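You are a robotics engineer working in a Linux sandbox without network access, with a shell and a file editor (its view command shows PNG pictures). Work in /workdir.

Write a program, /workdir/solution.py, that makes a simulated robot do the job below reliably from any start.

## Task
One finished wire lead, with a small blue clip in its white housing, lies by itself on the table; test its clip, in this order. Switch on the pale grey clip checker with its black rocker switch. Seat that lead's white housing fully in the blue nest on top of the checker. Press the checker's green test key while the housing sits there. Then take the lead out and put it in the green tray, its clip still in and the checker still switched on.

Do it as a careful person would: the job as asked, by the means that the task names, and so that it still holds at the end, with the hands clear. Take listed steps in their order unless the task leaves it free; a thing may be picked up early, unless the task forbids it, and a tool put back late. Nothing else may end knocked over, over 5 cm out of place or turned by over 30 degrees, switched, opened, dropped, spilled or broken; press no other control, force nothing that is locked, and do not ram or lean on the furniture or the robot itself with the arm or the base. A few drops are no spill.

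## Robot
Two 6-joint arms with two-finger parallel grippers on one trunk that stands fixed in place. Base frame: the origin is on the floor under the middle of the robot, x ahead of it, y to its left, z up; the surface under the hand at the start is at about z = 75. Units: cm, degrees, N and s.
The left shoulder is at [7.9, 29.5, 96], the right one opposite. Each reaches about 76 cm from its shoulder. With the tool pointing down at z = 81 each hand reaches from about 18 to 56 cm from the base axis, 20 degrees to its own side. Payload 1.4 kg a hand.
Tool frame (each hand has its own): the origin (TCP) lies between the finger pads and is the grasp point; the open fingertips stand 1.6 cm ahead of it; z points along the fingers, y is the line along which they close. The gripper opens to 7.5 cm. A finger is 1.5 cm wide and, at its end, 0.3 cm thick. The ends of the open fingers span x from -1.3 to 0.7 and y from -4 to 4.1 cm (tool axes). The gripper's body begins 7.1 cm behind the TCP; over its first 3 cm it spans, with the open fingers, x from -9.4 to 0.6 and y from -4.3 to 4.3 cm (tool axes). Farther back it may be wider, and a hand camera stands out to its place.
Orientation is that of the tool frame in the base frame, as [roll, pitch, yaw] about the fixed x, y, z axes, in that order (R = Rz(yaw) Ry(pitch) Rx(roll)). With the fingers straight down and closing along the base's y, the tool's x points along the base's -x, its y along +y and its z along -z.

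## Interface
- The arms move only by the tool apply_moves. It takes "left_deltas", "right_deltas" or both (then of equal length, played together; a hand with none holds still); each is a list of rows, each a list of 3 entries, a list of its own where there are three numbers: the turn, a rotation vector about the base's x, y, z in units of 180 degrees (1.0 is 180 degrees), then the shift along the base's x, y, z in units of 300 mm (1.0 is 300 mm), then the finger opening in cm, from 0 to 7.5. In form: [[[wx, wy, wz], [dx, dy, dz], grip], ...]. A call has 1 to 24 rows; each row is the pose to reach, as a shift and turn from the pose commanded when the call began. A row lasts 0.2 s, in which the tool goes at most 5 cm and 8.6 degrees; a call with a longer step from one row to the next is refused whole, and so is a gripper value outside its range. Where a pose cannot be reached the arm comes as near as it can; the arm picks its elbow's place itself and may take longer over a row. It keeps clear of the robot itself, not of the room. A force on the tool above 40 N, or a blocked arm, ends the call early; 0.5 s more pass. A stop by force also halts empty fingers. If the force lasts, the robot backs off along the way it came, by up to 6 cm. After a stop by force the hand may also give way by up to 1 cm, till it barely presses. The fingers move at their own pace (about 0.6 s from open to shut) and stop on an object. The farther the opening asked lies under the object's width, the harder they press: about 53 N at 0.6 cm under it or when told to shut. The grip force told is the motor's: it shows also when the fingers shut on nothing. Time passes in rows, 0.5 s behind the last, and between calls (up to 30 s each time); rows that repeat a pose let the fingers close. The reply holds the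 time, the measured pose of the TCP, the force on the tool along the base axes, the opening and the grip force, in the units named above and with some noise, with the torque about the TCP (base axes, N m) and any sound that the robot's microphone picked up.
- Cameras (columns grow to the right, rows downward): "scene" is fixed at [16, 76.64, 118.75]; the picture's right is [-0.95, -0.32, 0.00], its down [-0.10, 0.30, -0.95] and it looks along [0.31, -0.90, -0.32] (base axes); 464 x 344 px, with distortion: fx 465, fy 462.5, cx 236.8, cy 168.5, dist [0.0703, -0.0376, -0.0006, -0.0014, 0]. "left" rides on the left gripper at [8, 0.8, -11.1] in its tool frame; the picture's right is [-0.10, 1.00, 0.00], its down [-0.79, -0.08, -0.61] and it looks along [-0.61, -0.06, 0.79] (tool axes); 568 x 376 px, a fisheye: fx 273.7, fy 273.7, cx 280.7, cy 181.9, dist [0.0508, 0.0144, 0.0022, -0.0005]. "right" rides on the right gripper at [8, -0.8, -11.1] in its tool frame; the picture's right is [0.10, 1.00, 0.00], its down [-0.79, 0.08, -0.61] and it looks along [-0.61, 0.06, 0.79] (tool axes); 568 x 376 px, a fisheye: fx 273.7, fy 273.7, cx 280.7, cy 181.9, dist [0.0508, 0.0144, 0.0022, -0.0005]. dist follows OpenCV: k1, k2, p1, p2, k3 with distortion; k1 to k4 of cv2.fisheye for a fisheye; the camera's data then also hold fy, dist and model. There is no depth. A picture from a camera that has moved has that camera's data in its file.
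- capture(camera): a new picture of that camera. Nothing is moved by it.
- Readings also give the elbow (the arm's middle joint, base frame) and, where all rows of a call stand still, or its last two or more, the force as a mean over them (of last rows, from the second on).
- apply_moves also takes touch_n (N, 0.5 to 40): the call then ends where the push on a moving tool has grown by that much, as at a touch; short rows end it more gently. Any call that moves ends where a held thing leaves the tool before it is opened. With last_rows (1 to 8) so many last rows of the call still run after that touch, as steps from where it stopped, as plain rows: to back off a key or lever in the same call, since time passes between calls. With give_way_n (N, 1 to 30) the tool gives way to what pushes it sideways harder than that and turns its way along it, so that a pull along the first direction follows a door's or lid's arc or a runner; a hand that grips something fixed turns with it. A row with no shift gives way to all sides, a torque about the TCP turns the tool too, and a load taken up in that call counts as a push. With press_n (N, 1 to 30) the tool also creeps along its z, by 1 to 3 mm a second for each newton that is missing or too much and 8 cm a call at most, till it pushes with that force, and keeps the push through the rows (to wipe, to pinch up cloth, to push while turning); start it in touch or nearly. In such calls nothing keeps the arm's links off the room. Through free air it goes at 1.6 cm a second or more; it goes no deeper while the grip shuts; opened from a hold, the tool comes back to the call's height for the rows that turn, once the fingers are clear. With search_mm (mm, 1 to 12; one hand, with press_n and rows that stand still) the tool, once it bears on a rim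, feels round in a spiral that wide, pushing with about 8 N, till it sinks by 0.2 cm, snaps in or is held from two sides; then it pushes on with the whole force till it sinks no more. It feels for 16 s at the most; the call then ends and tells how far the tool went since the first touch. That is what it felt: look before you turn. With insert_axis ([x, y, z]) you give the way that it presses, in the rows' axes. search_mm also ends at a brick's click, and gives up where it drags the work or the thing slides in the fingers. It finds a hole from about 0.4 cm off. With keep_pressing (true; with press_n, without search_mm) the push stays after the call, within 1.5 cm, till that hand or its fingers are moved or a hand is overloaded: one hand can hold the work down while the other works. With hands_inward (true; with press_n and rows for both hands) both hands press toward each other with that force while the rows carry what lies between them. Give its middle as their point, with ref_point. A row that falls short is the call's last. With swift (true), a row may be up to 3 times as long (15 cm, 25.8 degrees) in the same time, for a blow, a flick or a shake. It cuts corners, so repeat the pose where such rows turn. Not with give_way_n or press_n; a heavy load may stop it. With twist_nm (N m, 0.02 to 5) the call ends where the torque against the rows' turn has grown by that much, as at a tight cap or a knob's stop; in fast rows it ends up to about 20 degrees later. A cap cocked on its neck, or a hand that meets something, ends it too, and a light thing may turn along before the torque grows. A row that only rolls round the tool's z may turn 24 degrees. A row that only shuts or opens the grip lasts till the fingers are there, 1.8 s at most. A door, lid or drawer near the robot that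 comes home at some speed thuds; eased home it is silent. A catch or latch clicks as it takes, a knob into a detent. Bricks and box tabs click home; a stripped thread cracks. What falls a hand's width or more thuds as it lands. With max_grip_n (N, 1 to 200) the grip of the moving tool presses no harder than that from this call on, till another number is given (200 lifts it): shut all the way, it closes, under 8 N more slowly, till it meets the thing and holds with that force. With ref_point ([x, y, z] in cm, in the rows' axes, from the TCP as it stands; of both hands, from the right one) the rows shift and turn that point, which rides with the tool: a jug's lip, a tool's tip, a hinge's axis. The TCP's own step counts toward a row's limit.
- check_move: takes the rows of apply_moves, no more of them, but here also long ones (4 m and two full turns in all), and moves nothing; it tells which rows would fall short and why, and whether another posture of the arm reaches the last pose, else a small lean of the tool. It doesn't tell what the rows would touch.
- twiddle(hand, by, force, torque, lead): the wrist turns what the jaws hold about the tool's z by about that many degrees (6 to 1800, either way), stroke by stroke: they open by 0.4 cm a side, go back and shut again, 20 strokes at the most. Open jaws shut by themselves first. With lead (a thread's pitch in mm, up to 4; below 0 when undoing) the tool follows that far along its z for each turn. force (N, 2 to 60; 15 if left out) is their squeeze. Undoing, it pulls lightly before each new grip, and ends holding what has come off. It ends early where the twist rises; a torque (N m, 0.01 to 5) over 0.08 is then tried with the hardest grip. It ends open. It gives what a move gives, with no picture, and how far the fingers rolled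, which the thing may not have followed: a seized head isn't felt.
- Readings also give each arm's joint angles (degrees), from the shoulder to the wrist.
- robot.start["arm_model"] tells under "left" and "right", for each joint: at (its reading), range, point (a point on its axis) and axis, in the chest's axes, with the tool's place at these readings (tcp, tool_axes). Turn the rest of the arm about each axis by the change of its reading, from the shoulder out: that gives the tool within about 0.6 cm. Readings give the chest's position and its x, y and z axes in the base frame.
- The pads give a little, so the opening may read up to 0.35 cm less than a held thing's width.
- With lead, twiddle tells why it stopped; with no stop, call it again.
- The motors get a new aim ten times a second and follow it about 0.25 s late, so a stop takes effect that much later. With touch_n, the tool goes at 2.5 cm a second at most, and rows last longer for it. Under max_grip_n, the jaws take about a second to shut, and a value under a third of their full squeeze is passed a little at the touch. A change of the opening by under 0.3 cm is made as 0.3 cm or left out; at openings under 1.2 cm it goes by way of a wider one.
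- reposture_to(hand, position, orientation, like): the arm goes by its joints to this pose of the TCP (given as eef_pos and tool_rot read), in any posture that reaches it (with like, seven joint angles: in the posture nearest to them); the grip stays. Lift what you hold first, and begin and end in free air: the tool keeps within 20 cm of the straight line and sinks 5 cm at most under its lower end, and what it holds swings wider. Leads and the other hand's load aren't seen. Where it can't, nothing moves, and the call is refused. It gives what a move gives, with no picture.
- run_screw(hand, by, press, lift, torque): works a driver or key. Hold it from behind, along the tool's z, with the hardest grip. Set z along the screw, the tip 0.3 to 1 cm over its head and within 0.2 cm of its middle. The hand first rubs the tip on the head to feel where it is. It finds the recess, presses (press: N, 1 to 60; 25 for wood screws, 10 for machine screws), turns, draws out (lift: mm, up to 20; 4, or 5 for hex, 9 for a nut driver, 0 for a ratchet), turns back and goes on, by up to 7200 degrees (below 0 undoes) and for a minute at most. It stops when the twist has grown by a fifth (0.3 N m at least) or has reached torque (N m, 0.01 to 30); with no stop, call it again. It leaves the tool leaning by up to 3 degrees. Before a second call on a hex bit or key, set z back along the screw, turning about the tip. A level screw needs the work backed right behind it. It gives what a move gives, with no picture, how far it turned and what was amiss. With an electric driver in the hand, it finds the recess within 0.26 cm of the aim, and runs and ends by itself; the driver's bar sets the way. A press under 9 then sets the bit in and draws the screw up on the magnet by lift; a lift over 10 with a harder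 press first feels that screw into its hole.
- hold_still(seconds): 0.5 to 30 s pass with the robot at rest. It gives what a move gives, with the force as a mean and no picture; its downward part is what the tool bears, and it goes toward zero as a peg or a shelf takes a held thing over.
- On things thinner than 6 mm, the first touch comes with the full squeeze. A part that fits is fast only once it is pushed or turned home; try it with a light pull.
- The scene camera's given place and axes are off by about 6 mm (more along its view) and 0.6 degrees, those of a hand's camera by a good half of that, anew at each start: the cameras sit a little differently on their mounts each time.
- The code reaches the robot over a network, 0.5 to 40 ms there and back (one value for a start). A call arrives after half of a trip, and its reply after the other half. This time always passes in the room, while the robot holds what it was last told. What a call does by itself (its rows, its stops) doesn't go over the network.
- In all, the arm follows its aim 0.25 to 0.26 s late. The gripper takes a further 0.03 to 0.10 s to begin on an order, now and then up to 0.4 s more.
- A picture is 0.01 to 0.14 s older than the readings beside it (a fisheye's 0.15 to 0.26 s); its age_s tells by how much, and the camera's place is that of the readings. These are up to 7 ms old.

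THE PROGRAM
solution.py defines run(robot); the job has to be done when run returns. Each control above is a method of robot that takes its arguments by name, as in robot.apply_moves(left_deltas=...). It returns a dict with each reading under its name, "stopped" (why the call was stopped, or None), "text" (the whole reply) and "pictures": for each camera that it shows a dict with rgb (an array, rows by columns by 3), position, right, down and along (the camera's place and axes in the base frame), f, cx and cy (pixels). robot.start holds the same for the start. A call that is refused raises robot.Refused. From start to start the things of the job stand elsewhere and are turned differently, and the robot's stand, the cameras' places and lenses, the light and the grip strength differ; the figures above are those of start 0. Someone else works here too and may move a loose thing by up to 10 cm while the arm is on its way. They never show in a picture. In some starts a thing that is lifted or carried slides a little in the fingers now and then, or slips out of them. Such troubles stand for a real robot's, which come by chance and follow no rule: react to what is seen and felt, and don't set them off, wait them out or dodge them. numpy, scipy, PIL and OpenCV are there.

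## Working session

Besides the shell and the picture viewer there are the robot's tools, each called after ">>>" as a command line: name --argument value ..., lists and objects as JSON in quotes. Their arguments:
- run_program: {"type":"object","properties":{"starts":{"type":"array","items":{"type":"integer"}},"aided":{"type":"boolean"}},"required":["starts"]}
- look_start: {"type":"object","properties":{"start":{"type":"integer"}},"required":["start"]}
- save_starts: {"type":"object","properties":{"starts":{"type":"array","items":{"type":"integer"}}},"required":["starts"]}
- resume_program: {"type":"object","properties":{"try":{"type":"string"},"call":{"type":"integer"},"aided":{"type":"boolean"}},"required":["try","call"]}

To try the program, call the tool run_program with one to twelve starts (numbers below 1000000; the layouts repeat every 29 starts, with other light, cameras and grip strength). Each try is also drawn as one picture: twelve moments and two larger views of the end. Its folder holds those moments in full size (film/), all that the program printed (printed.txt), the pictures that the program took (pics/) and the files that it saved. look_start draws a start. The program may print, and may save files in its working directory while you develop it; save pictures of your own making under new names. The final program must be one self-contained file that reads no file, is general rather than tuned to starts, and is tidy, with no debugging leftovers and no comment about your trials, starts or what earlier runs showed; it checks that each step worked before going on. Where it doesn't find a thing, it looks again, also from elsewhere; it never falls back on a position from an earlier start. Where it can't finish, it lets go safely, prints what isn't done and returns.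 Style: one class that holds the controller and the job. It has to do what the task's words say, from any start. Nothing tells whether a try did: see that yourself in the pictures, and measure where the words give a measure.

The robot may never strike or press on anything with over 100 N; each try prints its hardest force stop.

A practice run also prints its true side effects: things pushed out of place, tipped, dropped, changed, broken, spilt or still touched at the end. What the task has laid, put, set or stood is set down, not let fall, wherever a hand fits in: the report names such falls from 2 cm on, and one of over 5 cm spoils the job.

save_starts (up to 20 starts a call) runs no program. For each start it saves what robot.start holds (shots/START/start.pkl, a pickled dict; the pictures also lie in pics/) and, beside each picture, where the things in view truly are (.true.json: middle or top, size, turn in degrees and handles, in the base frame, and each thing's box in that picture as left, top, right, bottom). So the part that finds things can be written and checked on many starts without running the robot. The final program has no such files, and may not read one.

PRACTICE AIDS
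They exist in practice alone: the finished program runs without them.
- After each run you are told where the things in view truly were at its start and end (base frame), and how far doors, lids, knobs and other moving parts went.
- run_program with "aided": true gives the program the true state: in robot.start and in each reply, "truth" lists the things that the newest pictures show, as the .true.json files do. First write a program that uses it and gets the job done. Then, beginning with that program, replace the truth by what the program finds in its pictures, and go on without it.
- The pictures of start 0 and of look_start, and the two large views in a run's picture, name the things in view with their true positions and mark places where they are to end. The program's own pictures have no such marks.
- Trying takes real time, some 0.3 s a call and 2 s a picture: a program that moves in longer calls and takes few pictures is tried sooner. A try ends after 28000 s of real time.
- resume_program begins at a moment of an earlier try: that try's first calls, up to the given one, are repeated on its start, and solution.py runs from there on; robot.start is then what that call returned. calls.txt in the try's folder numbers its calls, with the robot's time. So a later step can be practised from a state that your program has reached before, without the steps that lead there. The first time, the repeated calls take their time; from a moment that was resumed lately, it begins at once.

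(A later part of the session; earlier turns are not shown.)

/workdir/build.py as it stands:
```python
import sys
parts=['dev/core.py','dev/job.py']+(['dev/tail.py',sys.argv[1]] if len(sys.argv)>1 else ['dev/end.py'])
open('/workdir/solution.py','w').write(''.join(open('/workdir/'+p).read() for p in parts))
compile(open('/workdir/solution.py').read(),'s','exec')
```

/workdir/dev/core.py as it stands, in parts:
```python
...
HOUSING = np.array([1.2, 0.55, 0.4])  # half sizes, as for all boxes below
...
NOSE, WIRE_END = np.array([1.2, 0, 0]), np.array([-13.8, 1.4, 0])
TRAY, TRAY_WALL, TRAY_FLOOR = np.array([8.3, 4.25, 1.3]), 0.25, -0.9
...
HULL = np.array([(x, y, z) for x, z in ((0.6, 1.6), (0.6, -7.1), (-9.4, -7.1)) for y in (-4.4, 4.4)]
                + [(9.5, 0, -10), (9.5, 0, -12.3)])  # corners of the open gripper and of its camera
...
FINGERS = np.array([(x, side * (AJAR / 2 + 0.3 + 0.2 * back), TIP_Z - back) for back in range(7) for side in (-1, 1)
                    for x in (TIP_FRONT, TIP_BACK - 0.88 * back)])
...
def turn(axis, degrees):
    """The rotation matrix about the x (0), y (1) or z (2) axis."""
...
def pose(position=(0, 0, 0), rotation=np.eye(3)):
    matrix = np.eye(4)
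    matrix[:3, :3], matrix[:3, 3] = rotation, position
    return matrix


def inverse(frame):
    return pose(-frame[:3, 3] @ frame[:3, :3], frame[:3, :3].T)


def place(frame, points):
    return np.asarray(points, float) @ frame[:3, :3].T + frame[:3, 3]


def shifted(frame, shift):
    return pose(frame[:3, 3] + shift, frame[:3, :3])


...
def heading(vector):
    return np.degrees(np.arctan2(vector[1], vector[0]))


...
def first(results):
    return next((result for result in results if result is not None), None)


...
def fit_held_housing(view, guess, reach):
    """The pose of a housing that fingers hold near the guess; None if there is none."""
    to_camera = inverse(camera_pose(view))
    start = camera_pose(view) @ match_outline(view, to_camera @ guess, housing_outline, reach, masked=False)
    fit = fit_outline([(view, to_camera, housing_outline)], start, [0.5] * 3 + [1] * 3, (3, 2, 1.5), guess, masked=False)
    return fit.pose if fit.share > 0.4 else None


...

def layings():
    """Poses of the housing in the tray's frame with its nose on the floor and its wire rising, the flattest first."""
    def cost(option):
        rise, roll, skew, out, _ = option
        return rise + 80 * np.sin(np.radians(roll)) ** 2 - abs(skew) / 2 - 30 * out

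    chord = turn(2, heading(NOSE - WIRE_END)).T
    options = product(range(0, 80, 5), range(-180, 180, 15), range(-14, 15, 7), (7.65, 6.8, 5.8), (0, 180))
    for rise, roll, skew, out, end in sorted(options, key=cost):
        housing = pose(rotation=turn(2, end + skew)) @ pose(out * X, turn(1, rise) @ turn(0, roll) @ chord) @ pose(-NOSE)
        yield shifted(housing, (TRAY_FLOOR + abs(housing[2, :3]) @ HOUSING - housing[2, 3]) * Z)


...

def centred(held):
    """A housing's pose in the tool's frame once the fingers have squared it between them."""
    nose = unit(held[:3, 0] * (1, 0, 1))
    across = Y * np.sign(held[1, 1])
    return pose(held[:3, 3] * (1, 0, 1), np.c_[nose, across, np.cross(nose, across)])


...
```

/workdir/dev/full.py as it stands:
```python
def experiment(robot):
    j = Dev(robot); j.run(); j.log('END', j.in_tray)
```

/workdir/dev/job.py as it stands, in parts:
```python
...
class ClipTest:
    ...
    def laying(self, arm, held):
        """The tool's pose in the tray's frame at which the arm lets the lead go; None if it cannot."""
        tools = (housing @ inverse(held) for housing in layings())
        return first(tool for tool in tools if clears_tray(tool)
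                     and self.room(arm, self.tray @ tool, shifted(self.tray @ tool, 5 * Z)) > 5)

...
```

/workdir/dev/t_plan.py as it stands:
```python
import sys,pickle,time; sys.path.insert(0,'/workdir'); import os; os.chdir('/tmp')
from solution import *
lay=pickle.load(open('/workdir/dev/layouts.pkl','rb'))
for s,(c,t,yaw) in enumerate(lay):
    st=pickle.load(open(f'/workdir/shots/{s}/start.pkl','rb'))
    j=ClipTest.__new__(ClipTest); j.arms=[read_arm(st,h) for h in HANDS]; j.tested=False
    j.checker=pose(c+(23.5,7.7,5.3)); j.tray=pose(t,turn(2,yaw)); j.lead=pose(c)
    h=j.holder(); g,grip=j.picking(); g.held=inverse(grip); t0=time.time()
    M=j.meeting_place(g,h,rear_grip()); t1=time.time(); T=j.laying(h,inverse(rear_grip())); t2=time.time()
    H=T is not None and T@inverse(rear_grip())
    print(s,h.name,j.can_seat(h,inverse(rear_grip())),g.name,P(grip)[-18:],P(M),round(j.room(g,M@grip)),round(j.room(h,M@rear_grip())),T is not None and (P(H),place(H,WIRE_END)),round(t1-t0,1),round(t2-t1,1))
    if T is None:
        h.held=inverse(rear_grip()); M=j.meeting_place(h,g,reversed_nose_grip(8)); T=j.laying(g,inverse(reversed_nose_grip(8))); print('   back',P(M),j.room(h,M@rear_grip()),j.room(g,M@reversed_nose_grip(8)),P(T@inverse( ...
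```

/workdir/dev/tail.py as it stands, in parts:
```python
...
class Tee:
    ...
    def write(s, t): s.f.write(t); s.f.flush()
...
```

```bash
cd /workdir && python3 - <<'E'
import re
c=open('dev/core.py').read()
old=c[c.index('def layings():'):c.index('def centred(held)')]
new='''def layings(held):
    """Poses of the tool in the tray's frame with the lead's nose on the floor and its wire rising, the flattest first."""
    def cost(option):
        rise, roll, skew, out, _ = option
        return rise + 80 * np.sin(np.radians(roll)) ** 2 - abs(skew) / 2 - 30 * out

    chord = turn(2, heading(NOSE - WIRE_END)).T
    options = product(range(0, 80, 5), range(-180, 180, 15), range(-14, 15, 7), (7.65, 6.8, 5.8), (0, 180))
    for rise, roll, skew, out, end in sorted(options, key=cost):
        housing = pose(rotation=turn(2, end + skew)) @ pose(out * X, turn(1, rise) @ turn(0, roll) @ chord) @ pose(-NOSE)
        tool = housing @ inverse(held)
        under_housing, under_fingers = housing[2, 3] - abs(housing[2, :3]) @ HOUSING, place(tool, FINGERS)[:, 2].min()
        if under_fingers > under_housing - 0.7:
            yield shifted(tool, (TRAY_FLOOR - min(under_housing, under_fingers)) * Z)


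def clears_tray(tool):
    """Whether a gripper, given in the tray's frame, keeps off the tray's walls and rim."""
    fingers = place(tool, FINGERS)
    inside = np.all(abs(fingers[:, :2]) < TRAY[:2] - TRAY_WALL - 0.4, axis=1)
    return np.all(inside | (fingers[:, 2] > TRAY[2] + 0.5)) and place(tool, HULL[2:])[:, 2].min() > TRAY[2] + 1.5


'''
c=c.replace(old,new).replace("return fit.pose if fit.share > 0.4 else None","return fit.pose if fit.share > 0.5 else None")
open('dev/core.py','w').write(c)
j=open('dev/job.py').read()
j=j.replace('''        tools = (housing @ inverse(held) for housing in layings())
        return first(tool for tool in tools if clears_tray(tool)''','''        return first(tool for tool in layings(held) if clears_tray(tool)''')
open('dev/job.py','w').write(j)
E
python3 build.py dev/full.py && python3 dev/t_plan.py
```

```text
0 left True right ] [180.  10. 180.] [42.  0. 91.] [ 20.  70. -60.] 16 35 ('[-6.63  1.54  0.26] [174.7  44.8 158.5]', array([ 2.91, -0.73, 10.07])) 0.7 0.1
1 left True right ] [180.  10. 180.] [42.  0. 91.] [ 20.  70. -60.] 16 35 ('[ 6.5  -1.51  0.14] [176.3  34.8 -20.5]', array([-4.55,  1.13,  8.1 ])) 0.7 0.1
2 left True right ] [180.  10. 180.] [42.  0. 91.] [ 20.  70. -60.] 16 35 ('[-6.24 -1.67 -0.2 ] [ 179.5    5.  -171.4]', array([7.14, 1.78, 1.01])) 0.7 0.0
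3 right True left ] [180.  40. 180.] [42.  0. 91.] [-80.  70.   0.] 16 46 False 0.7 1.1
   back [ 36.   0. 101.] [-60.  50.  30.] 31.117091036700458 27.17392376173656 [-5.55  0.78  0.36] [-29.9   2.7 177.6]
4 left True right ] [180.  10. 180.] [42.  0. 91.] [ 20.  70. -60.] 16 35 ('[-6.29  1.45 -0.2 ] [179.5   5.  160.6]', array([ 7.14, -1.78,  1.01])) 0.6 0.0
5 left True right ] [180.  10. 180.] [42.  0. 91.] [ 20.  70. -60.] 16 35 ('[ 6.32 -1.47  0.01] [163.7  13.6 -19.3]', array([-6.7 ,  1.67,  3.63])) 0.6 0.1
6 left True right ] [180.  10. 180.] [42.  0. 91.] [ 20.  70. -60.] 16 35 ('[ 6.29 -1.45 -0.2 ] [179.5   5.  -19.4]', array([-7.14,  1.78,  1.01])) 0.7 0.0
7 left True right ] [180.  10. 180.] [42.  0. 91.] [ 20.  70. -60.] 16 35 ('[ 6.29 -1.45 -0.2 ] [179.5   5.  -19.4]', array([-7.14,  1.78,  1.01])) 0.7 0.0
8 left True right ] [180.  10. 180.] [42.  0. 91.] [ 20.  70. -60.] 16 35 ('[6.26 1.67 0.01] [-166.    11.3    8.7]', array([-6.97, -1.74,  2.39])) 0.7 0.0
9 left True right ] [180.  10. 180.] [42.  0. 91.] [ 20.  70. -60.] 16 35 ('[6.32 1.69 0.01] [-167.    21.3    8.5]', array([-6.31, -1.57,  4.73])) 0.7 0.1
10 left True right ] [180.  10. 180.] [42.  0. 91.] [ 20.  70. -60.] 16 35 ('[-6.24 -1.67 -0.2 ] [ 179.5    5.  -171.4]', array([7.14, 1.78, 1.01])) 0.7 0.0
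11 left True right ] [180.  10. 180.] [42.  0. 91.] [ 20.  70. -60.] 16 35 ('[ 6.29 -1.45 -0.2 ] [179.5   5.  -19.4]', array([-7.14,  1.78,  1.01])) 0.7 0.0
12 left True right ] [180.  10. 180.] [42.  0. 91.] [ 20.  70. -60.] 16 35 ('[-6.26 -1.67  0.01] [-166.    11.3 -171.3]', array([6.97, 1.74, 2.39])) 0.7 0.1
13 left True right ] [180.  10. 180.] [42.  0. 91.] [ 20.  70. -60.] 16 35 ('[ 6.36 -1.47 -0.1 ] [178.1  19.9 -19.7]', array([-6.31,  1.57,  4.65])) 0.7 0.1
14 left True right ] [180.  10. 180.] [42.  0. 91.] [ 20.  70. -60.] 16 35 ('[-6.29  1.45 -0.2 ] [179.5   5.  160.6]', array([ 7.14, -1.78,  1.01])) 0.7 0.0
15 left True right ] [180.  10. 180.] [42.  0. 91.] [ 20.  70. -60.] 16 35 ('[-6.45  1.49  0.07] [176.9  29.9 159.8]', array([ 5.24, -1.31,  7.  ])) 0.7 0.1
16 left True right ] [180.  10. 180.] [42.  0. 91.] [ 20.  70. -60.] 16 35 ('[ 6.29 -1.45 -0.2 ] [179.5   5.  -19.4]', array([-7.14,  1.78,  1.01])) 0.7 0.0
17 left True right ] [180.  10. 180.] [42.  0. 91.] [ 20.  70. -60.] 16 35 ('[ 6.24  1.67 -0.2 ] [179.5   5.    8.6]', array([-7.14, -1.78,  1.01])) 0.7 0.0
18 left True right ] [180.  10. 180.] [42.  0. 91.] [ 20.  70. -60.] 16 35 ('[ 6.45 -1.49  0.07] [176.9  29.9 -20.2]', array([-5.24,  1.31,  7.  ])) 0.6 0.1
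19 left True right ] [180.  10. 180.] [42.  0. 91.] [ 20.  70. -60.] 16 35 ('[-6.29  1.45 -0.2 ] [179.5   5.  160.6]', array([ 7.14, -1.78,  1.01])) 0.7 0.0
20 left True right ] [180.  10. 180.] [42.  0. 91.] [ 20.  70. -60.] 16 35 ('[ 6.29 -1.45 -0.2 ] [179.5   5.  -19.4]', array([-7.14,  1.78,  1.01])) 0.7 0.0
21 left True right ] [180.  10. 180.] [42.  0. 91.] [ 20.  70. -60.] 16 35 ('[ 6.78 -1.58  0.35] [172.4  54.6 -23.2]', array([-0.96,  0.24, 11.71])) 0.7 0.2
22 left True right ] [180.  10. 180.] [42.  0. 91.] [ 20.  70. -60.] 16 35 ('[-6.5   1.51  0.14] [176.3  34.8 159.5]', array([ 4.55, -1.13,  8.1 ])) 0.7 0.1
23 left True right ] [180.  10. 180.] [42.  0. 91.] [ 20.  70. -60.] 16 35 ('[ 6.29 -1.45 -0.2 ] [179.5   5.  -19.4]', array([-7.14,  1.78,  1.01])) 0.7 0.0
24 left True right ] [180.  10. 180.] [42.  0. 91.] [ 20.  70. -60.] 16 35 ('[6.33 1.68 0.13] [-151.8   22.6    9. ]', array([-6.31, -1.57,  4.82])) 0.6 0.1
25 left True right ] [180.  10. 180.] [42.  0. 91.] [ 20.  70. -60.] 16 35 ('[ 6.24  1.67 -0.2 ] [179.5   5.    8.6]', array([-7.14, -1.78,  1.01])) 0.7 0.0
26 left True right ] [180.  10. 180.] [42.  0. 91.] [ 20.  70. -60.] 16 35 ('[ 6.36 -1.47 -0.1 ] [178.1  19.9 -19.7]', array([-6.31,  1.57,  4.65])) 0.6 0.1
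27 left True right ] [180.  10. 180.] [42.  0. 91.] [ 20.  70. -60.] 16 35 ('[ 6.24  1.67 -0.2 ] [179.5   5.    8.6]', array([-7.14, -1.78,  1.01])) 0.7 0.0
28 left True right ] [180.  10. 180.] [42.  0. 91.] [ 20.  70. -60.] 16 35 ('[-6.45  1.49  0.07] [176.9  29.9 159.8]', array([ 5.24, -1.31,  7.  ])) 0.7 0.1
```

>>> run_program --starts '[14,15,16,18,19,20,21,22,23,24,25,26]' --aided true

```text
start 14: the program ran to its end; ended at 221 s after 114 calls; force stops 0; side effects: none; picture: runs/019_start14/film.png
truly, at the start (base frame, cm): checker power switch middle [58.8, 0.3, 79.1], turned to -12.0 degrees (shut -12.0, open 12.0); finished wire lead middle [39.2, -8.0, 75.4], turned -90.0 degrees; checker nest top [62.7, -0.3, 79.4], turned -90.0 degrees; checker test key middle [58.8, -3.5, 79.4], slid to -0.0 (shut 0.0, open 0.3); pass tray middle [38.7, 16.3, 76.3], turned 16.0 degrees; rework tray middle [50.3, -7.7, 76.3], turned -90.0 degrees; flexible wire lead middle [57.5, 31.0, 78.3], turned 122.0 degrees; parts scale tare button middle [48.9, -31.4, 76.9], slid to -0.0 (shut 0.0, open 0.2); flexible wire lead middle [60.1, 31.0, 77.5], turned 135.0 degrees; clip checker middle [61.5, -3.5, 77.8], turned -90.0 degrees; banded lead hank middle [61.1, 34.2, 76.9], turned -90.0 degrees; parts scale middle [57.5, -25.9, 75.9], turned -90.0 degrees
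truly, at the end (base frame, cm): checker power switch middle [58.8, 0.3, 79.1], turned to 12.0 degrees (shut -12.0, open 12.0); finished wire lead middle [33.6, 12.4, 75.8], turned -64.0 degrees; checker nest top [62.7, -0.3, 79.4], turned -90.0 degrees; checker test key middle [58.8, -3.5, 79.4], slid to -0.0 (shut 0.0, open 0.3); pass tray middle [38.9, 15.6, 76.3], turned 18.0 degrees; parts scale tare button middle [48.9, -31.4, 76.9], slid to -0.0 (shut 0.0, open 0.2); flexible wire lead middle [57.5, 31.0, 78.3], turned 122.0 degrees; banded lead hank middle [61.1, 34.2, 76.9], turned -90.0 degrees; flexible wire lead middle [54.1, 43.6, 75.4], turned 80.0 degrees; parts scale middle [57.5, -25.9, 75.9], turned -90.0 degrees; flexible wire lead middle [60.1, 31.0, 77.5], turned 135.0 degrees; rework tray middle [50.3, -7.7, 76.3], turned -90.0 degrees; retainer clip middle [58.3, 48.7, 76.2], turned -78.0 degrees
truly, parts that move: checker power switch turns from -12 (shut) to 12 (open) degrees: -12 at the start, -12 to 12 on the way, 12 at the end; checker test key slides from 0 (shut) to 3 (open) mm: -0 at the start, -0 to 3 on the way, -0 at the end; parts scale tare button slides from 0 (shut) to 2 (open) mm: -0 at the start, -0 to -0 on the way, -0 at the end

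start 15: the program ran to its end; ended at 234 s after 130 calls; force stops 0; side effects: none; picture: runs/019_start15/film.png
truly, at the start (base frame, cm): checker power switch middle [53.8, 0.3, 79.1], turned to -12.0 degrees (shut -12.0, open 12.0); finished wire lead middle [34.2, -8.0, 75.4], turned -90.0 degrees; checker nest top [57.7, -0.3, 79.4], turned -90.0 degrees; checker test key middle [53.8, -3.5, 79.4], slid to -0.0 (shut 0.0, open 0.3); pass tray middle [55.3, 12.0, 76.4], turned -22.0 degrees; rework tray middle [45.3, -7.7, 76.3], turned -90.0 degrees; parts scale tare button middle [43.9, -31.4, 76.9], slid to -0.0 (shut 0.0, open 0.2); parts scale middle [52.5, -25.9, 75.9], turned -90.0 degrees; flexible wire lead middle [52.5, 31.0, 78.3], turned 122.0 degrees; clip checker middle [56.5, -3.5, 77.8], turned -90.0 degrees; flexible wire lead middle [55.1, 31.0, 77.5], turned 135.0 degrees; banded lead hank middle [56.1, 34.2, 76.9], turned -90.0 degrees; flexible wire lead middle [49.1, 43.7, 75.4], turned 80.0 degrees; flexible wire lead middle [65.4, -2.4, 75.4], turned 177.0 degrees
truly, at the end (base frame, cm): checker power switch middle [53.8, 0.3, 79.1], turned to 12.0 degrees (shut -12.0, open 12.0); finished wire lead middle [49.9, 14.9, 76.0], turned 148.0 degrees; checker nest top [57.7, -0.3, 79.4], turned -90.0 degrees; checker test key middle [53.8, -3.5, 79.4], slid to -0.0 (shut 0.0, open 0.3); pass tray middle [55.2, 12.0, 76.4], turned -22.0 degrees; parts scale tare button middle [43.9, -31.4, 76.9], slid to -0.0 (shut 0.0, open 0.2); flexible wire lead middle [52.5, 31.0, 78.3], turned 122.0 degrees; banded lead hank middle [56.1, 34.2, 76.9], turned -90.0 degrees; flexible wire lead middle [49.1, 43.7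, 75.4], turned 80.0 degrees; parts scale middle [52.5, -25.9, 75.9], turned -90.0 degrees; flexible wire lead middle [55.1, 31.0, 77.5], turned 135.0 degrees; rework tray middle [45.3, -7.7, 76.3], turned -90.0 degrees; retainer clip middle [52.4, 48.2, 75.2], turned 170.0 degrees; retainer clip middle [53.8, 47.4, 76.0], turned 62.0 degrees; retainer clip middle [53.3, 48.7, 76.2], turned -78.0 degrees; retainer clip middle [54.3, 47.8, 76.4], turned -26.0 degrees
truly, parts that move: checker power switch turns from -12 (shut) to 12 (open) degrees: -12 at the start, -12 to 12 on the way, 12 at the end; checker test key slides from 0 (shut) to 3 (open) mm: -0 at the start, -0 to 3 on the way, -0 at the end; parts scale tare button slides from 0 (shut) to 2 (open) mm: -0 at the start, -0 to -0 on the way, -0 at the end

start 16: the program ran to its end; ended at 213 s after 112 calls; force stops 0; side effects: none; picture: runs/019_start16/film.png
truly, at the start (base frame, cm): checker power switch middle [58.8, 0.3, 79.1], turned to -12.0 degrees (shut -12.0, open 12.0); finished wire lead middle [39.2, -8.0, 75.4], turned -90.0 degrees; checker nest top [62.7, -0.3, 79.4], turned -90.0 degrees; checker test key middle [58.8, -3.5, 79.4], slid to -0.0 (shut 0.0, open 0.3); pass tray middle [41.9, 13.8, 76.3], turned 139.0 degrees; rework tray middle [50.3, -7.7, 76.3], turned -90.0 degrees; parts scale tare button middle [48.9, -31.4, 76.9], slid to -0.0 (shut 0.0, open 0.2); parts scale middle [57.5, -25.9, 75.9], turned -90.0 degrees; flexible wire lead middle [57.5, 31.0, 78.3], turned 122.0 degrees; clip checker middle [61.5, -3.5, 77.8], turned -90.0 degrees; flexible wire lead middle [60.1, 31.0, 77.5], turned 135.0 degrees; banded lead hank middle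 [61.1, 34.2, 76.9], turned -90.0 degrees; flexible wire lead middle [54.1, 43.6, 75.4], turned 80.0 degrees
truly, at the end (base frame, cm): checker power switch middle [58.8, 0.3, 79.1], turned to 12.0 degrees (shut -12.0, open 12.0); finished wire lead middle [35.6, 16.2, 75.9], turned -123.0 degrees; checker nest top [62.7, -0.3, 79.4], turned -90.0 degrees; checker test key middle [58.8, -3.5, 79.4], slid to -0.0 (shut 0.0, open 0.3); pass tray middle [41.2, 13.4, 76.3], turned 140.0 degrees; parts scale tare button middle [48.9, -31.4, 76.9], slid to -0.0 (shut 0.0, open 0.2); flexible wire lead middle [57.5, 31.0, 78.3], turned 122.0 degrees; banded lead hank middle [61.1, 34.2, 76.9], turned -90.0 degrees; flexible wire lead middle [54.1, 43.6, 75.4], turned 80.0 degrees; parts scale middle [57.5, -25.9, 75.9], turned -90.0 degrees; flexible wire lead middle [60.1, 31.0, 77.5], turned 135.0 degrees; rework tray middle [50.3, -7.7, 76.3], turned -90.0 degrees; retainer clip middle [57.4, 48.2, 75.2], turned 170.0 degrees; retainer clip middle [58.8, 47.4, 76.0], turned 62.0 degrees; retainer clip middle [58.3, 48.7, 76.2], turned -78.0 degrees; retainer clip middle [57.5, 50.4, 76.2], turned 101.0 degrees
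truly, parts that move: checker power switch turns from -12 (shut) to 12 (open) degrees: -12 at the start, -12 to 12 on the way, 12 at the end; checker test key slides from 0 (shut) to 3 (open) mm: -0 at the start, -0 to 3 on the way, -0 at the end; parts scale tare button slides from 0 (shut) to 2 (open) mm: -0 at the start, -0 to -0 on the way, -0 at the end

start 18: the program ran to its end; ended at 210 s after 113 calls; force stops 0; side effects: none; picture: runs/019_start18/film.png
truly, at the start (base frame, cm): checker power switch middle [63.8, 5.3, 79.1], turned to -12.0 degrees (shut -12.0, open 12.0); finished wire lead middle [44.2, -3.0, 75.4], turned -90.0 degrees; checker nest top [67.7, 4.7, 79.4], turned -90.0 degrees; checker test key middle [63.8, 1.5, 79.4], slid to -0.0 (shut 0.0, open 0.3); pass tray middle [56.6, 20.7, 76.3], turned -179.0 degrees; rework tray middle [55.3, -2.7, 76.3], turned -90.0 degrees; parts scale tare button middle [53.9, -26.4, 76.9], slid to -0.0 (shut 0.0, open 0.2); flexible wire lead middle [62.5, 35.9, 78.3], turned 122.0 degrees; parts scale middle [62.5, -20.9, 75.9], turned -90.0 degrees; flexible wire lead middle [65.1, 36.0, 77.5], turned 135.0 degrees; banded lead hank middle [66.1, 39.2, 76.9], turned -90.0 degrees; clip checker middle [66.5, 1.5, 77.8], turned -90.0 degrees; flexible wire lead middle [59.1, 48.6, 75.4], turned 80.0 degrees
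truly, at the end (base frame, cm): checker power switch middle [63.8, 5.3, 79.1], turned to 12.0 degrees (shut -12.0, open 12.0); finished wire lead middle [49.8, 22.2, 75.8], turned -107.0 degrees; checker nest top [67.7, 4.7, 79.4], turned -90.0 degrees; checker test key middle [63.8, 1.5, 79.4], slid to -0.0 (shut 0.0, open 0.3); pass tray middle [56.4, 20.7, 76.3], turned -179.0 degrees; parts scale tare button middle [53.9, -26.4, 76.9], slid to -0.0 (shut 0.0, open 0.2); flexible wire lead middle [62.5, 35.9, 78.3], turned 122.0 degrees; banded lead hank middle [66.1, 39.2, 76.9], turned -90.0 degrees; flexible wire lead middle [59.1, 48.6, 75.4], turned 80.0 degrees; flexible wire lead middle [65.1, 36.0, 77.5], turned 135.0 degrees; parts scale middle [62.5, -20.9, 75.9], turned -90.0 degrees
truly, parts that move: checker power switch turns from -12 (shut) to 12 (open) degrees: -12 at the start, -12 to 12 on the way, 12 at the end; checker test key slides from 0 (shut) to 3 (open) mm: -0 at the start, -0 to 3 on the way, -0 at the end; parts scale tare button slides from 0 (shut) to 2 (open) mm: -0 at the start, -0 to -0 on the way, -0 at the end

start 19: the program ran to its end; ended at 226 s after 130 calls; force stops 0; side effects: none; picture: runs/019_start19/film.png
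truly, at the start (base frame, cm): checker power switch middle [53.8, 0.3, 79.1], turned to -12.0 degrees (shut -12.0, open 12.0); finished wire lead middle [34.2, -8.0, 75.4], turned -90.0 degrees; checker nest top [57.7, -0.3, 79.4], turned -90.0 degrees; checker test key middle [53.8, -3.5, 79.4], slid to -0.0 (shut 0.0, open 0.3); pass tray middle [56.0, 15.0, 76.3], turned -100.0 degrees; rework tray middle [45.3, -7.7, 76.3], turned -90.0 degrees; parts scale tare button middle [43.9, -31.4, 76.9], slid to -0.0 (shut 0.0, open 0.2); clip checker middle [56.5, -3.5, 77.8], turned -90.0 degrees; parts scale middle [52.5, -25.9, 75.9], turned -90.0 degrees; flexible wire lead middle [52.5, 31.0, 78.3], turned 122.0 degrees; flexible wire lead middle [55.1, 31.0, 77.5], turned 135.0 degrees; banded lead hank middle [56.1, 34.2, 76.9], turned -90.0 degrees; flexible wire lead middle [62.8, -1.2, 75.4], turned -178.0 degrees; flexible wire lead middle [64.1, -1.8, 75.4], turned 179.0 degrees; flexible wire lead middle [65.4, -2.4, 75.4], turned 177.0 degrees; flexible wire lead middle [66.7, -3.0, 75.4], turned 175.0 degrees
truly, at the end (base frame, cm): checker power switch middle [53.8, 0.3, 79.1], turned to 12.0 degrees (shut -12.0, open 12.0); finished wire lead middle [56.9, 8.6, 75.9], turned -2.0 degrees; checker nest top [57.7, -0.3, 79.4], turned -90.0 degrees; checker test key middle [53.8, -3.5, 79.4], slid to -0.0 (shut 0.0, open 0.3); pass tray middle [56.5, 14.7, 76.3], turned -99.0 degrees; parts scale tare button middle [43.9, -31.4, 76.9], slid to -0.0 (shut 0.0, open 0.2); flexible wire lead middle [52.5, 31.0, 78.3], turned 122.0 degrees; banded lead hank middle [56.1, 34.2, 76.9], turned -90.0 degrees; flexible wire lead middle [49.1, 43.7, 75.4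], turned 80.0 degrees; flexible wire lead middle [55.1, 31.0, 77.5], turned 135.0 degrees; parts scale middle [52.5, -25.9, 75.9], turned -90.0 degrees; retainer clip middle [52.4, 48.2, 75.2], turned 170.0 degrees; retainer clip middle [53.8, 47.4, 76.0], turned 62.0 degrees; retainer clip middle [53.3, 48.7, 76.2], turned -78.0 degrees; retainer clip middle [54.3, 47.8, 76.4], turned -26.0 degrees; rework tray middle [45.3, -7.7, 76.3], turned -90.0 degrees
truly, parts that move: checker power switch turns from -12 (shut) to 12 (open) degrees: -12 at the start, -12 to 12 on the way, 12 at the end; checker test key slides from 0 (shut) to 3 (open) mm: -0 at the start, -0 to 3 on the way, -0 at the end; parts scale tare button slides from 0 (shut) to 2 (open) mm: -0 at the start, -0 to -0 on the way, -0 at the end

start 20: the program ran to its end; ended at 235 s after 134 calls; force stops 0; side effects: none; picture: runs/019_start20/film.png
truly, at the start (base frame, cm): checker power switch middle [58.8, 0.3, 79.1], turned to -12.0 degrees (shut -12.0, open 12.0); finished wire lead middle [39.2, -8.0, 75.4], turned -90.0 degrees; checker nest top [62.7, -0.3, 79.4], turned -90.0 degrees; checker test key middle [58.8, -3.5, 79.4], slid to -0.0 (shut 0.0, open 0.3); pass tray middle [42.2, 21.0, 76.3], turned -103.0 degrees; rework tray middle [50.3, -7.7, 76.3], turned -90.0 degrees; parts scale tare button middle [48.9, -31.4, 76.9], slid to -0.0 (shut 0.0, open 0.2); parts scale middle [57.5, -25.9, 75.9], turned -90.0 degrees; clip checker middle [61.5, -3.5, 77.8], turned -90.0 degrees
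truly, at the end (base frame, cm): checker power switch middle [58.8, 0.3, 79.1], turned to 12.0 degrees (shut -12.0, open 12.0); finished wire lead middle [41.3, 27.4, 75.8], turned 178.0 degrees; checker nest top [62.7, -0.3, 79.4], turned -90.0 degrees; checker test key middle [58.8, -3.5, 79.4], slid to -0.0 (shut 0.0, open 0.3); pass tray middle [41.6, 21.3, 76.3], turned -103.0 degrees; parts scale tare button middle [48.9, -31.4, 76.9], slid to -0.0 (shut 0.0, open 0.2); flexible wire lead middle [57.5, 31.0, 78.3], turned 122.0 degrees; banded lead hank middle [61.1, 34.2, 76.9], turned -90.0 degrees; flexible wire lead middle [54.1, 43.6, 75.4], turned 80.0 degrees; parts scale middle [57.5, -25.9, 75.9], turned -90.0 degrees; flexible wire lead middle [60.1, 31.0, 77.5], turned 135.0 degrees; rework tray middle [50.3, -7.7, 76.3], turned -90.0 degrees
truly, parts that move: checker power switch turns from -12 (shut) to 12 (open) degrees: -12 at the start, -12 to 12 on the way, 12 at the end; checker test key slides from 0 (shut) to 3 (open) mm: -0 at the start, -0 to 3 on the way, -0 at the end; parts scale tare button slides from 0 (shut) to 2 (open) mm: -0 at the start, -0 to -0 on the way, -0 at the end

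start 21: the program ran to its end; ended at 225 s after 126 calls; force stops 0; side effects: none; picture: runs/019_start21/film.png
truly, at the start (base frame, cm): checker power switch middle [58.8, -4.7, 79.1], turned to -12.0 degrees (shut -12.0, open 12.0); finished wire lead middle [39.2, -13.0, 75.4], turned -90.0 degrees; checker nest top [62.7, -5.3, 79.4], turned -90.0 degrees; checker test key middle [58.8, -8.5, 79.4], slid to -0.0 (shut 0.0, open 0.3); pass tray middle [63.5, 7.2, 76.4], turned -167.0 degrees; rework tray middle [50.3, -12.7, 76.3], turned -90.0 degrees; parts scale tare button middle [48.9, -36.4, 76.9], slid to -0.0 (shut 0.0, open 0.2); clip checker middle [61.5, -8.5, 77.8], turned -90.0 degrees; parts scale middle [57.5, -30.9, 75.9], turned -90.0 degrees; flexible wire lead middle [57.5, 26.0, 78.3], turned 122.0 degrees; flexible wire lead middle [60.1, 26.0, 77.5], turned 135.0 degrees; banded lead hank middle [61.1, 29.2, 76.9], turned -90.0 degrees; flexible wire lead middle [67.8, -6.2, 75.4], turned -178.0 degrees
truly, at the end (base frame, cm): checker power switch middle [58.8, -4.7, 79.1], turned to 12.0 degrees (shut -12.0, open 12.0); finished wire lead middle [58.1, 7.6, 76.0], turned -91.0 degrees; checker nest top [62.7, -5.3, 79.4], turned -90.0 degrees; checker test key middle [58.8, -8.5, 79.4], slid to -0.0 (shut 0.0, open 0.3); pass tray middle [63.5, 7.2, 76.4], turned -167.0 degrees; parts scale tare button middle [48.9, -36.4, 76.9], slid to -0.0 (shut 0.0, open 0.2); flexible wire lead middle [54.1, 38.6, 75.4], turned 80.0 degrees; flexible wire lead middle [57.5, 26.0, 78.3], turned 122.0 degrees; banded lead hank middle [61.1, 29.2, 76.9], turned -90.0 degrees; parts scale middle [57.5, -30.9,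 75.9], turned -90.0 degrees; rework tray middle [50.3, -12.7, 76.3], turned -90.0 degrees; flexible wire lead middle [60.1, 26.0, 77.5], turned 135.0 degrees; retainer clip middle [57.4, 43.2, 75.2], turned 170.0 degrees; retainer clip middle [57.5, 45.4, 76.2], turned 101.0 degrees; retainer clip middle [58.3, 43.7, 76.2], turned -78.0 degrees; retainer clip middle [58.8, 42.4, 76.0], turned 62.0 degrees
truly, parts that move: checker power switch turns from -12 (shut) to 12 (open) degrees: -12 at the start, -12 to 12 on the way, 12 at the end; checker test key slides from 0 (shut) to 3 (open) mm: -0 at the start, -0 to 3 on the way, -0 at the end; parts scale tare button slides from 0 (shut) to 2 (open) mm: -0 at the start, -0 to -0 on the way, -0 at the end

start 22: the program ran to its end; ended at 217 s after 116 calls; force stops 0; side effects: none; picture: runs/019_start22/film.png
truly, at the start (base frame, cm): checker power switch middle [58.8, 5.3, 79.1], turned to -12.0 degrees (shut -12.0, open 12.0); finished wire lead middle [39.2, -3.0, 75.4], turned -90.0 degrees; checker nest top [62.7, 4.7, 79.4], turned -90.0 degrees; checker test key middle [58.8, 1.5, 79.4], slid to -0.0 (shut 0.0, open 0.3); pass tray middle [58.6, 16.9, 76.3], turned -24.0 degrees; rework tray middle [50.3, -2.7, 76.3], turned -90.0 degrees; parts scale tare button middle [48.9, -26.4, 76.9], slid to -0.0 (shut 0.0, open 0.2); parts scale middle [57.5, -20.9, 75.9], turned -90.0 degrees; clip checker middle [61.5, 1.5, 77.8], turned -90.0 degrees
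truly, at the end (base frame, cm): checker power switch middle [58.8, 5.3, 79.1], turned to 12.0 degrees (shut -12.0, open 12.0); finished wire lead middle [53.6, 20.9, 75.9], turned -132.0 degrees; checker nest top [62.7, 4.7, 79.4], turned -90.0 degrees; checker test key middle [58.8, 1.5, 79.4], slid to -0.0 (shut 0.0, open 0.3); pass tray middle [58.6, 16.9, 76.3], turned -24.0 degrees; parts scale tare button middle [48.9, -26.4, 76.9], slid to -0.0 (shut 0.0, open 0.2); flexible wire lead middle [57.5, 36.0, 78.3], turned 122.0 degrees; banded lead hank middle [61.1, 39.2, 76.9], turned -90.0 degrees; flexible wire lead middle [60.1, 36.0, 77.5], turned 135.0 degrees; flexible wire lead middle [54.1, 48.6, 75.4], turned 80.0 degrees; parts scale middle [57.5, -20.9, 75.9], turned -90.0 degrees; retainer clip middle [57.4, 53.2, 75.2], turned 170.0 degrees; retainer clip middle [58.8, 52.4, 76.0], turned 62.0 degrees; retainer clip middle [58.3, 53.7, 76.2], turned -78.0 degrees; retainer clip middle [58.9, 52.2, 75.4], turned -26.0 degrees; retainer clip middle [59.3, 52.8, 76.4], turned -26.0 degrees
truly, parts that move: checker power switch turns from -12 (shut) to 12 (open) degrees: -12 at the start, -12 to 12 on the way, 12 at the end; checker test key slides from 0 (shut) to 3 (open) mm: -0 at the start, -0 to 3 on the way, -0 at the end; parts scale tare button slides from 0 (shut) to 2 (open) mm: -0 at the start, -0 to -0 on the way, -0 at the end

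start 23: the program ran to its end; ended at 225 s after 119 calls; force stops 0; side effects: none; picture: runs/019_start23/film.png
truly, at the start (base frame, cm): checker power switch middle [53.8, 0.3, 79.1], turned to -12.0 degrees (shut -12.0, open 12.0); finished wire lead middle [34.2, -8.0, 75.4], turned -90.0 degrees; checker nest top [57.7, -0.3, 79.4], turned -90.0 degrees; checker test key middle [53.8, -3.5, 79.4], slid to -0.0 (shut 0.0, open 0.3); pass tray middle [40.9, 13.4, 76.3], turned 151.0 degrees; rework tray middle [45.3, -7.7, 76.3], turned -90.0 degrees; parts scale tare button middle [43.9, -31.4, 76.9], slid to -0.0 (shut 0.0, open 0.2); parts scale middle [52.5, -25.9, 75.9], turned -90.0 degrees; flexible wire lead middle [52.5, 31.0, 78.3], turned 122.0 degrees; clip checker middle [56.5, -3.5, 77.8], turned -90.0 degrees; flexible wire lead middle [55.1, 31.0, 77.5], turned 135.0 degrees; banded lead hank middle [56.1, 34.2, 76.9], turned -90.0 degrees; flexible wire lead middle [62.8, -1.2, 75.4], turned -178.0 degrees; flexible wire lead middle [49.1, 43.7, 75.4], turned 80.0 degrees; flexible wire lead middle [64.1, -1.8, 75.4], turned 179.0 degrees; flexible wire lead middle [65.4, -2.4, 75.4], turned 177.0 degrees
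truly, at the end (base frame, cm): checker power switch middle [53.8, 0.3, 79.1], turned to 12.0 degrees (shut -12.0, open 12.0); finished wire lead middle [33.9, 14.4, 75.8], turned -110.0 degrees; checker nest top [57.7, -0.3, 79.4], turned -90.0 degrees; checker test key middle [53.8, -3.5, 79.4], slid to -0.0 (shut 0.0, open 0.3); pass tray middle [40.3, 12.8, 76.3], turned 152.0 degrees; parts scale tare button middle [43.9, -31.4, 76.9], slid to -0.0 (shut 0.0, open 0.2); flexible wire lead middle [52.5, 31.0, 78.3], turned 122.0 degrees; banded lead hank middle [56.1, 34.2, 76.9], turned -90.0 degrees; flexible wire lead middle [49.1, 43.7, 75.4], turned 80.0 degrees; flexible wire lead middle [55.1, 31.0, 77.5], turned 135.0 degrees; parts scale middle [52.5, -25.9, 75.9], turned -90.0 degrees; retainer clip middle [52.4, 48.2, 75.2], turned 170.0 degrees; retainer clip middle [53.8, 47.4, 76.0], turned 62.0 degrees; retainer clip middle [53.3, 48.7, 76.2], turned -78.0 degrees; retainer clip middle [54.3, 47.8, 76.4], turned -26.0 degrees; retainer clip middle [52.5, 50.4, 76.2], turned 101.0 degrees
truly, parts that move: checker power switch turns from -12 (shut) to 12 (open) degrees: -12 at the start, -12 to 12 on the way, 12 at the end; checker test key slides from 0 (shut) to 3 (open) mm: -0 at the start, -0 to 3 on the way, -0 at the end; parts scale tare button slides from 0 (shut) to 2 (open) mm: -0 at the start, -0 to -0 on the way, -0 at the end

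start 24: the program ran to its end; ended at 271 s after 156 calls; force stops 0; side effects: lead done is still touched; picture: runs/019_start24/film.png
truly, at the start (base frame, cm): checker power switch middle [63.8, 0.3, 79.1], turned to -12.0 degrees (shut -12.0, open 12.0); finished wire lead middle [44.2, -8.0, 75.4], turned -90.0 degrees; checker nest top [67.7, -0.3, 79.4], turned -90.0 degrees; checker test key middle [63.8, -3.5, 79.4], slid to -0.0 (shut 0.0, open 0.3); pass tray middle [59.3, 13.6, 76.3], turned -155.0 degrees; rework tray middle [55.3, -7.7, 76.3], turned -90.0 degrees; parts scale tare button middle [53.9, -31.4, 76.9], slid to -0.0 (shut 0.0, open 0.2); parts scale middle [62.5, -25.9, 75.9], turned -90.0 degrees; clip checker middle [66.5, -3.5, 77.8], turned -90.0 degrees
truly, at the end (base frame, cm): checker power switch middle [63.8, 0.2, 79.1], turned to 12.0 degrees (shut -12.0, open 12.0); finished wire lead middle [26.3, -31.6, 96.6], turned -90.0 degrees; checker nest top [67.7, -0.3, 79.4], turned -90.0 degrees; checker test key middle [63.8, -3.5, 79.4], slid to -0.0 (shut 0.0, open 0.3); pass tray middle [59.3, 13.6, 76.3], turned -155.0 degrees; parts scale tare button middle [53.9, -31.4, 76.9], slid to -0.0 (shut 0.0, open 0.2); flexible wire lead middle [62.5, 30.9, 78.3], turned 122.0 degrees; flexible wire lead middle [59.1, 43.6, 75.4], turned 80.0 degrees; banded lead hank middle [66.1, 34.2, 76.9], turned -90.0 degrees; parts scale middle [62.5, -25.9, 75.9], turned -90.0 degrees; rework tray middle [55.3, -7.7, 76.3], turned -90.0 degrees; flexible wire lead middle [65.1, 31.0, 77.5], turned 135.0 degrees
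truly, parts that move: checker power switch turns from -12 (shut) to 12 (open) degrees: -12 at the start, -12 to 12 on the way, 12 at the end; checker test key slides from 0 (shut) to 3 (open) mm: -0 at the start, -0 to 3 on the way, -0 at the end; parts scale tare button slides from 0 (shut) to 2 (open) mm: -0 at the start, -0 to -0 on the way, -0 at the end

start 25: the program ran to its end; ended at 230 s after 119 calls; force stops 0; side effects: none; picture: runs/019_start25/film.png
truly, at the start (base frame, cm): checker power switch middle [53.8, 5.3, 79.1], turned to -12.0 degrees (shut -12.0, open 12.0); finished wire lead middle [34.2, -3.0, 75.4], turned -90.0 degrees; checker nest top [57.7, 4.7, 79.4], turned -90.0 degrees; checker test key middle [53.8, 1.5, 79.4], slid to -0.0 (shut 0.0, open 0.3); pass tray middle [48.1, 19.9, 76.3], turned 40.0 degrees; rework tray middle [45.3, -2.7, 76.3], turned -90.0 degrees; parts scale tare button middle [43.9, -26.4, 76.9], slid to -0.0 (shut 0.0, open 0.2); flexible wire lead middle [52.5, 36.0, 78.3], turned 122.0 degrees; clip checker middle [56.5, 1.5, 77.8], turned -90.0 degrees; flexible wire lead middle [55.1, 36.0, 77.5], turned 135.0 degrees; parts scale middle [52.5, -20.9, 75.9], turned -90.0 degrees; banded lead hank middle [56.1, 39.2, 76.9], turned -90.0 degrees; flexible wire lead middle [62.8, 3.8, 75.4], turned -178.0 degrees; flexible wire lead middle [64.1, 3.2, 75.4], turned 179.0 degrees; flexible wire lead middle [65.4, 2.6, 75.4], turned 177.0 degrees; flexible wire lead middle [49.1, 48.7, 75.4], turned 80.0 degrees
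truly, at the end (base frame, cm): checker power switch middle [53.8, 5.3, 79.1], turned to 12.0 degrees (shut -12.0, open 12.0); finished wire lead middle [44.3, 15.1, 75.8], turned -42.0 degrees; checker nest top [57.7, 4.7, 79.4], turned -90.0 degrees; checker test key middle [53.8, 1.5, 79.4], slid to -0.0 (shut 0.0, open 0.3); pass tray middle [47.9, 19.8, 76.3], turned 40.0 degrees; parts scale tare button middle [43.9, -26.4, 76.9], slid to -0.0 (shut 0.0, open 0.2); flexible wire lead middle [52.5, 36.0, 78.3], turned 122.0 degrees; banded lead hank middle [56.1, 39.2, 76.9], turned -90.0 degrees; flexible wire lead middle [55.1, 36.0, 77.5], turned 135.0 degrees; parts scale middle [52.5, -20.9, 75.9], turned -90.0 degrees; flexible wire lead middle [49.1, 48.7, 75.4], turned 80.0 degrees; retainer clip middle [53.8, 52.4, 76.0], turned 62.0 degrees; retainer clip middle [52.4, 53.2, 75.2], turned 170.0 degrees; retainer clip middle [53.3, 53.7, 76.2], turned -78.0 degrees; retainer clip middle [54.3, 52.8, 76.4], turned -26.0 degrees; retainer clip middle [53.3, 53.7, 75.4], turned -18.0 degrees
truly, parts that move: checker power switch turns from -12 (shut) to 12 (open) degrees: -12 at the start, -12 to 12 on the way, 12 at the end; checker test key slides from 0 (shut) to 3 (open) mm: -0 at the start, -0 to 3 on the way, -0 at the end; parts scale tare button slides from 0 (shut) to 2 (open) mm: -0 at the start, -0 to -0 on the way, -0 at the end

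start 26: the program ran to its end; ended at 238 s after 138 calls; force stops 0; side effects: none; picture: runs/019_start26/film.png
truly, at the start (base frame, cm): checker power switch middle [63.8, 5.3, 79.1], turned to -12.0 degrees (shut -12.0, open 12.0); finished wire lead middle [44.2, -3.0, 75.4], turned -90.0 degrees; checker nest top [67.7, 4.7, 79.4], turned -90.0 degrees; checker test key middle [63.8, 1.5, 79.4], slid to -0.0 (shut 0.0, open 0.3); pass tray middle [55.9, 19.9, 76.3], turned 132.0 degrees; rework tray middle [55.3, -2.7, 76.3], turned -90.0 degrees; flexible wire lead middle [62.5, 36.0, 78.3], turned 122.0 degrees; parts scale tare button middle [53.9, -26.4, 76.9], slid to -0.0 (shut 0.0, open 0.2); banded lead hank middle [66.1, 39.2, 76.9], turned -90.0 degrees; flexible wire lead middle [65.1, 36.0, 77.5], turned 135.0 degrees; flexible wire lead middle [59.1, 48.7, 75.4], turned 80.0 degrees; clip checker middle [66.5, 1.5, 77.8], turned -90.0 degrees; parts scale middle [62.5, -20.9, 75.9], turned -90.0 degrees
truly, at the end (base frame, cm): checker power switch middle [63.8, 5.3, 79.1], turned to 12.0 degrees (shut -12.0, open 12.0); finished wire lead middle [52.2, 25.3, 75.9], turned -158.0 degrees; checker nest top [67.7, 4.7, 79.4], turned -90.0 degrees; checker test key middle [63.8, 1.5, 79.4], slid to -0.0 (shut 0.0, open 0.3); pass tray middle [55.2, 19.9, 76.3], turned 132.0 degrees; parts scale tare button middle [53.9, -26.4, 76.9], slid to -0.0 (shut 0.0, open 0.2); flexible wire lead middle [62.5, 36.0, 78.3], turned 122.0 degrees; banded lead hank middle [66.1, 39.2, 76.9], turned -90.0 degrees; parts scale middle [62.5, -20.9, 75.9], turned -90.0 degrees; flexible wire lead middle [59.1, 48.7, 75.4], turned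 80.0 degrees; flexible wire lead middle [65.1, 36.0, 77.5], turned 135.0 degrees; rework tray middle [55.3, -2.7, 76.3], turned -90.0 degrees
truly, parts that move: checker power switch turns from -12 (shut) to 12 (open) degrees: -12 at the start, -12 to 12 on the way, 12 at the end; checker test key slides from 0 (shut) to 3 (open) mm: -0 at the start, -0 to 3 on the way, -0 at the end; parts scale tare button slides from 0 (shut) to 2 (open) mm: -0 at the start, -0 to -0 on the way, -0 at the end
```

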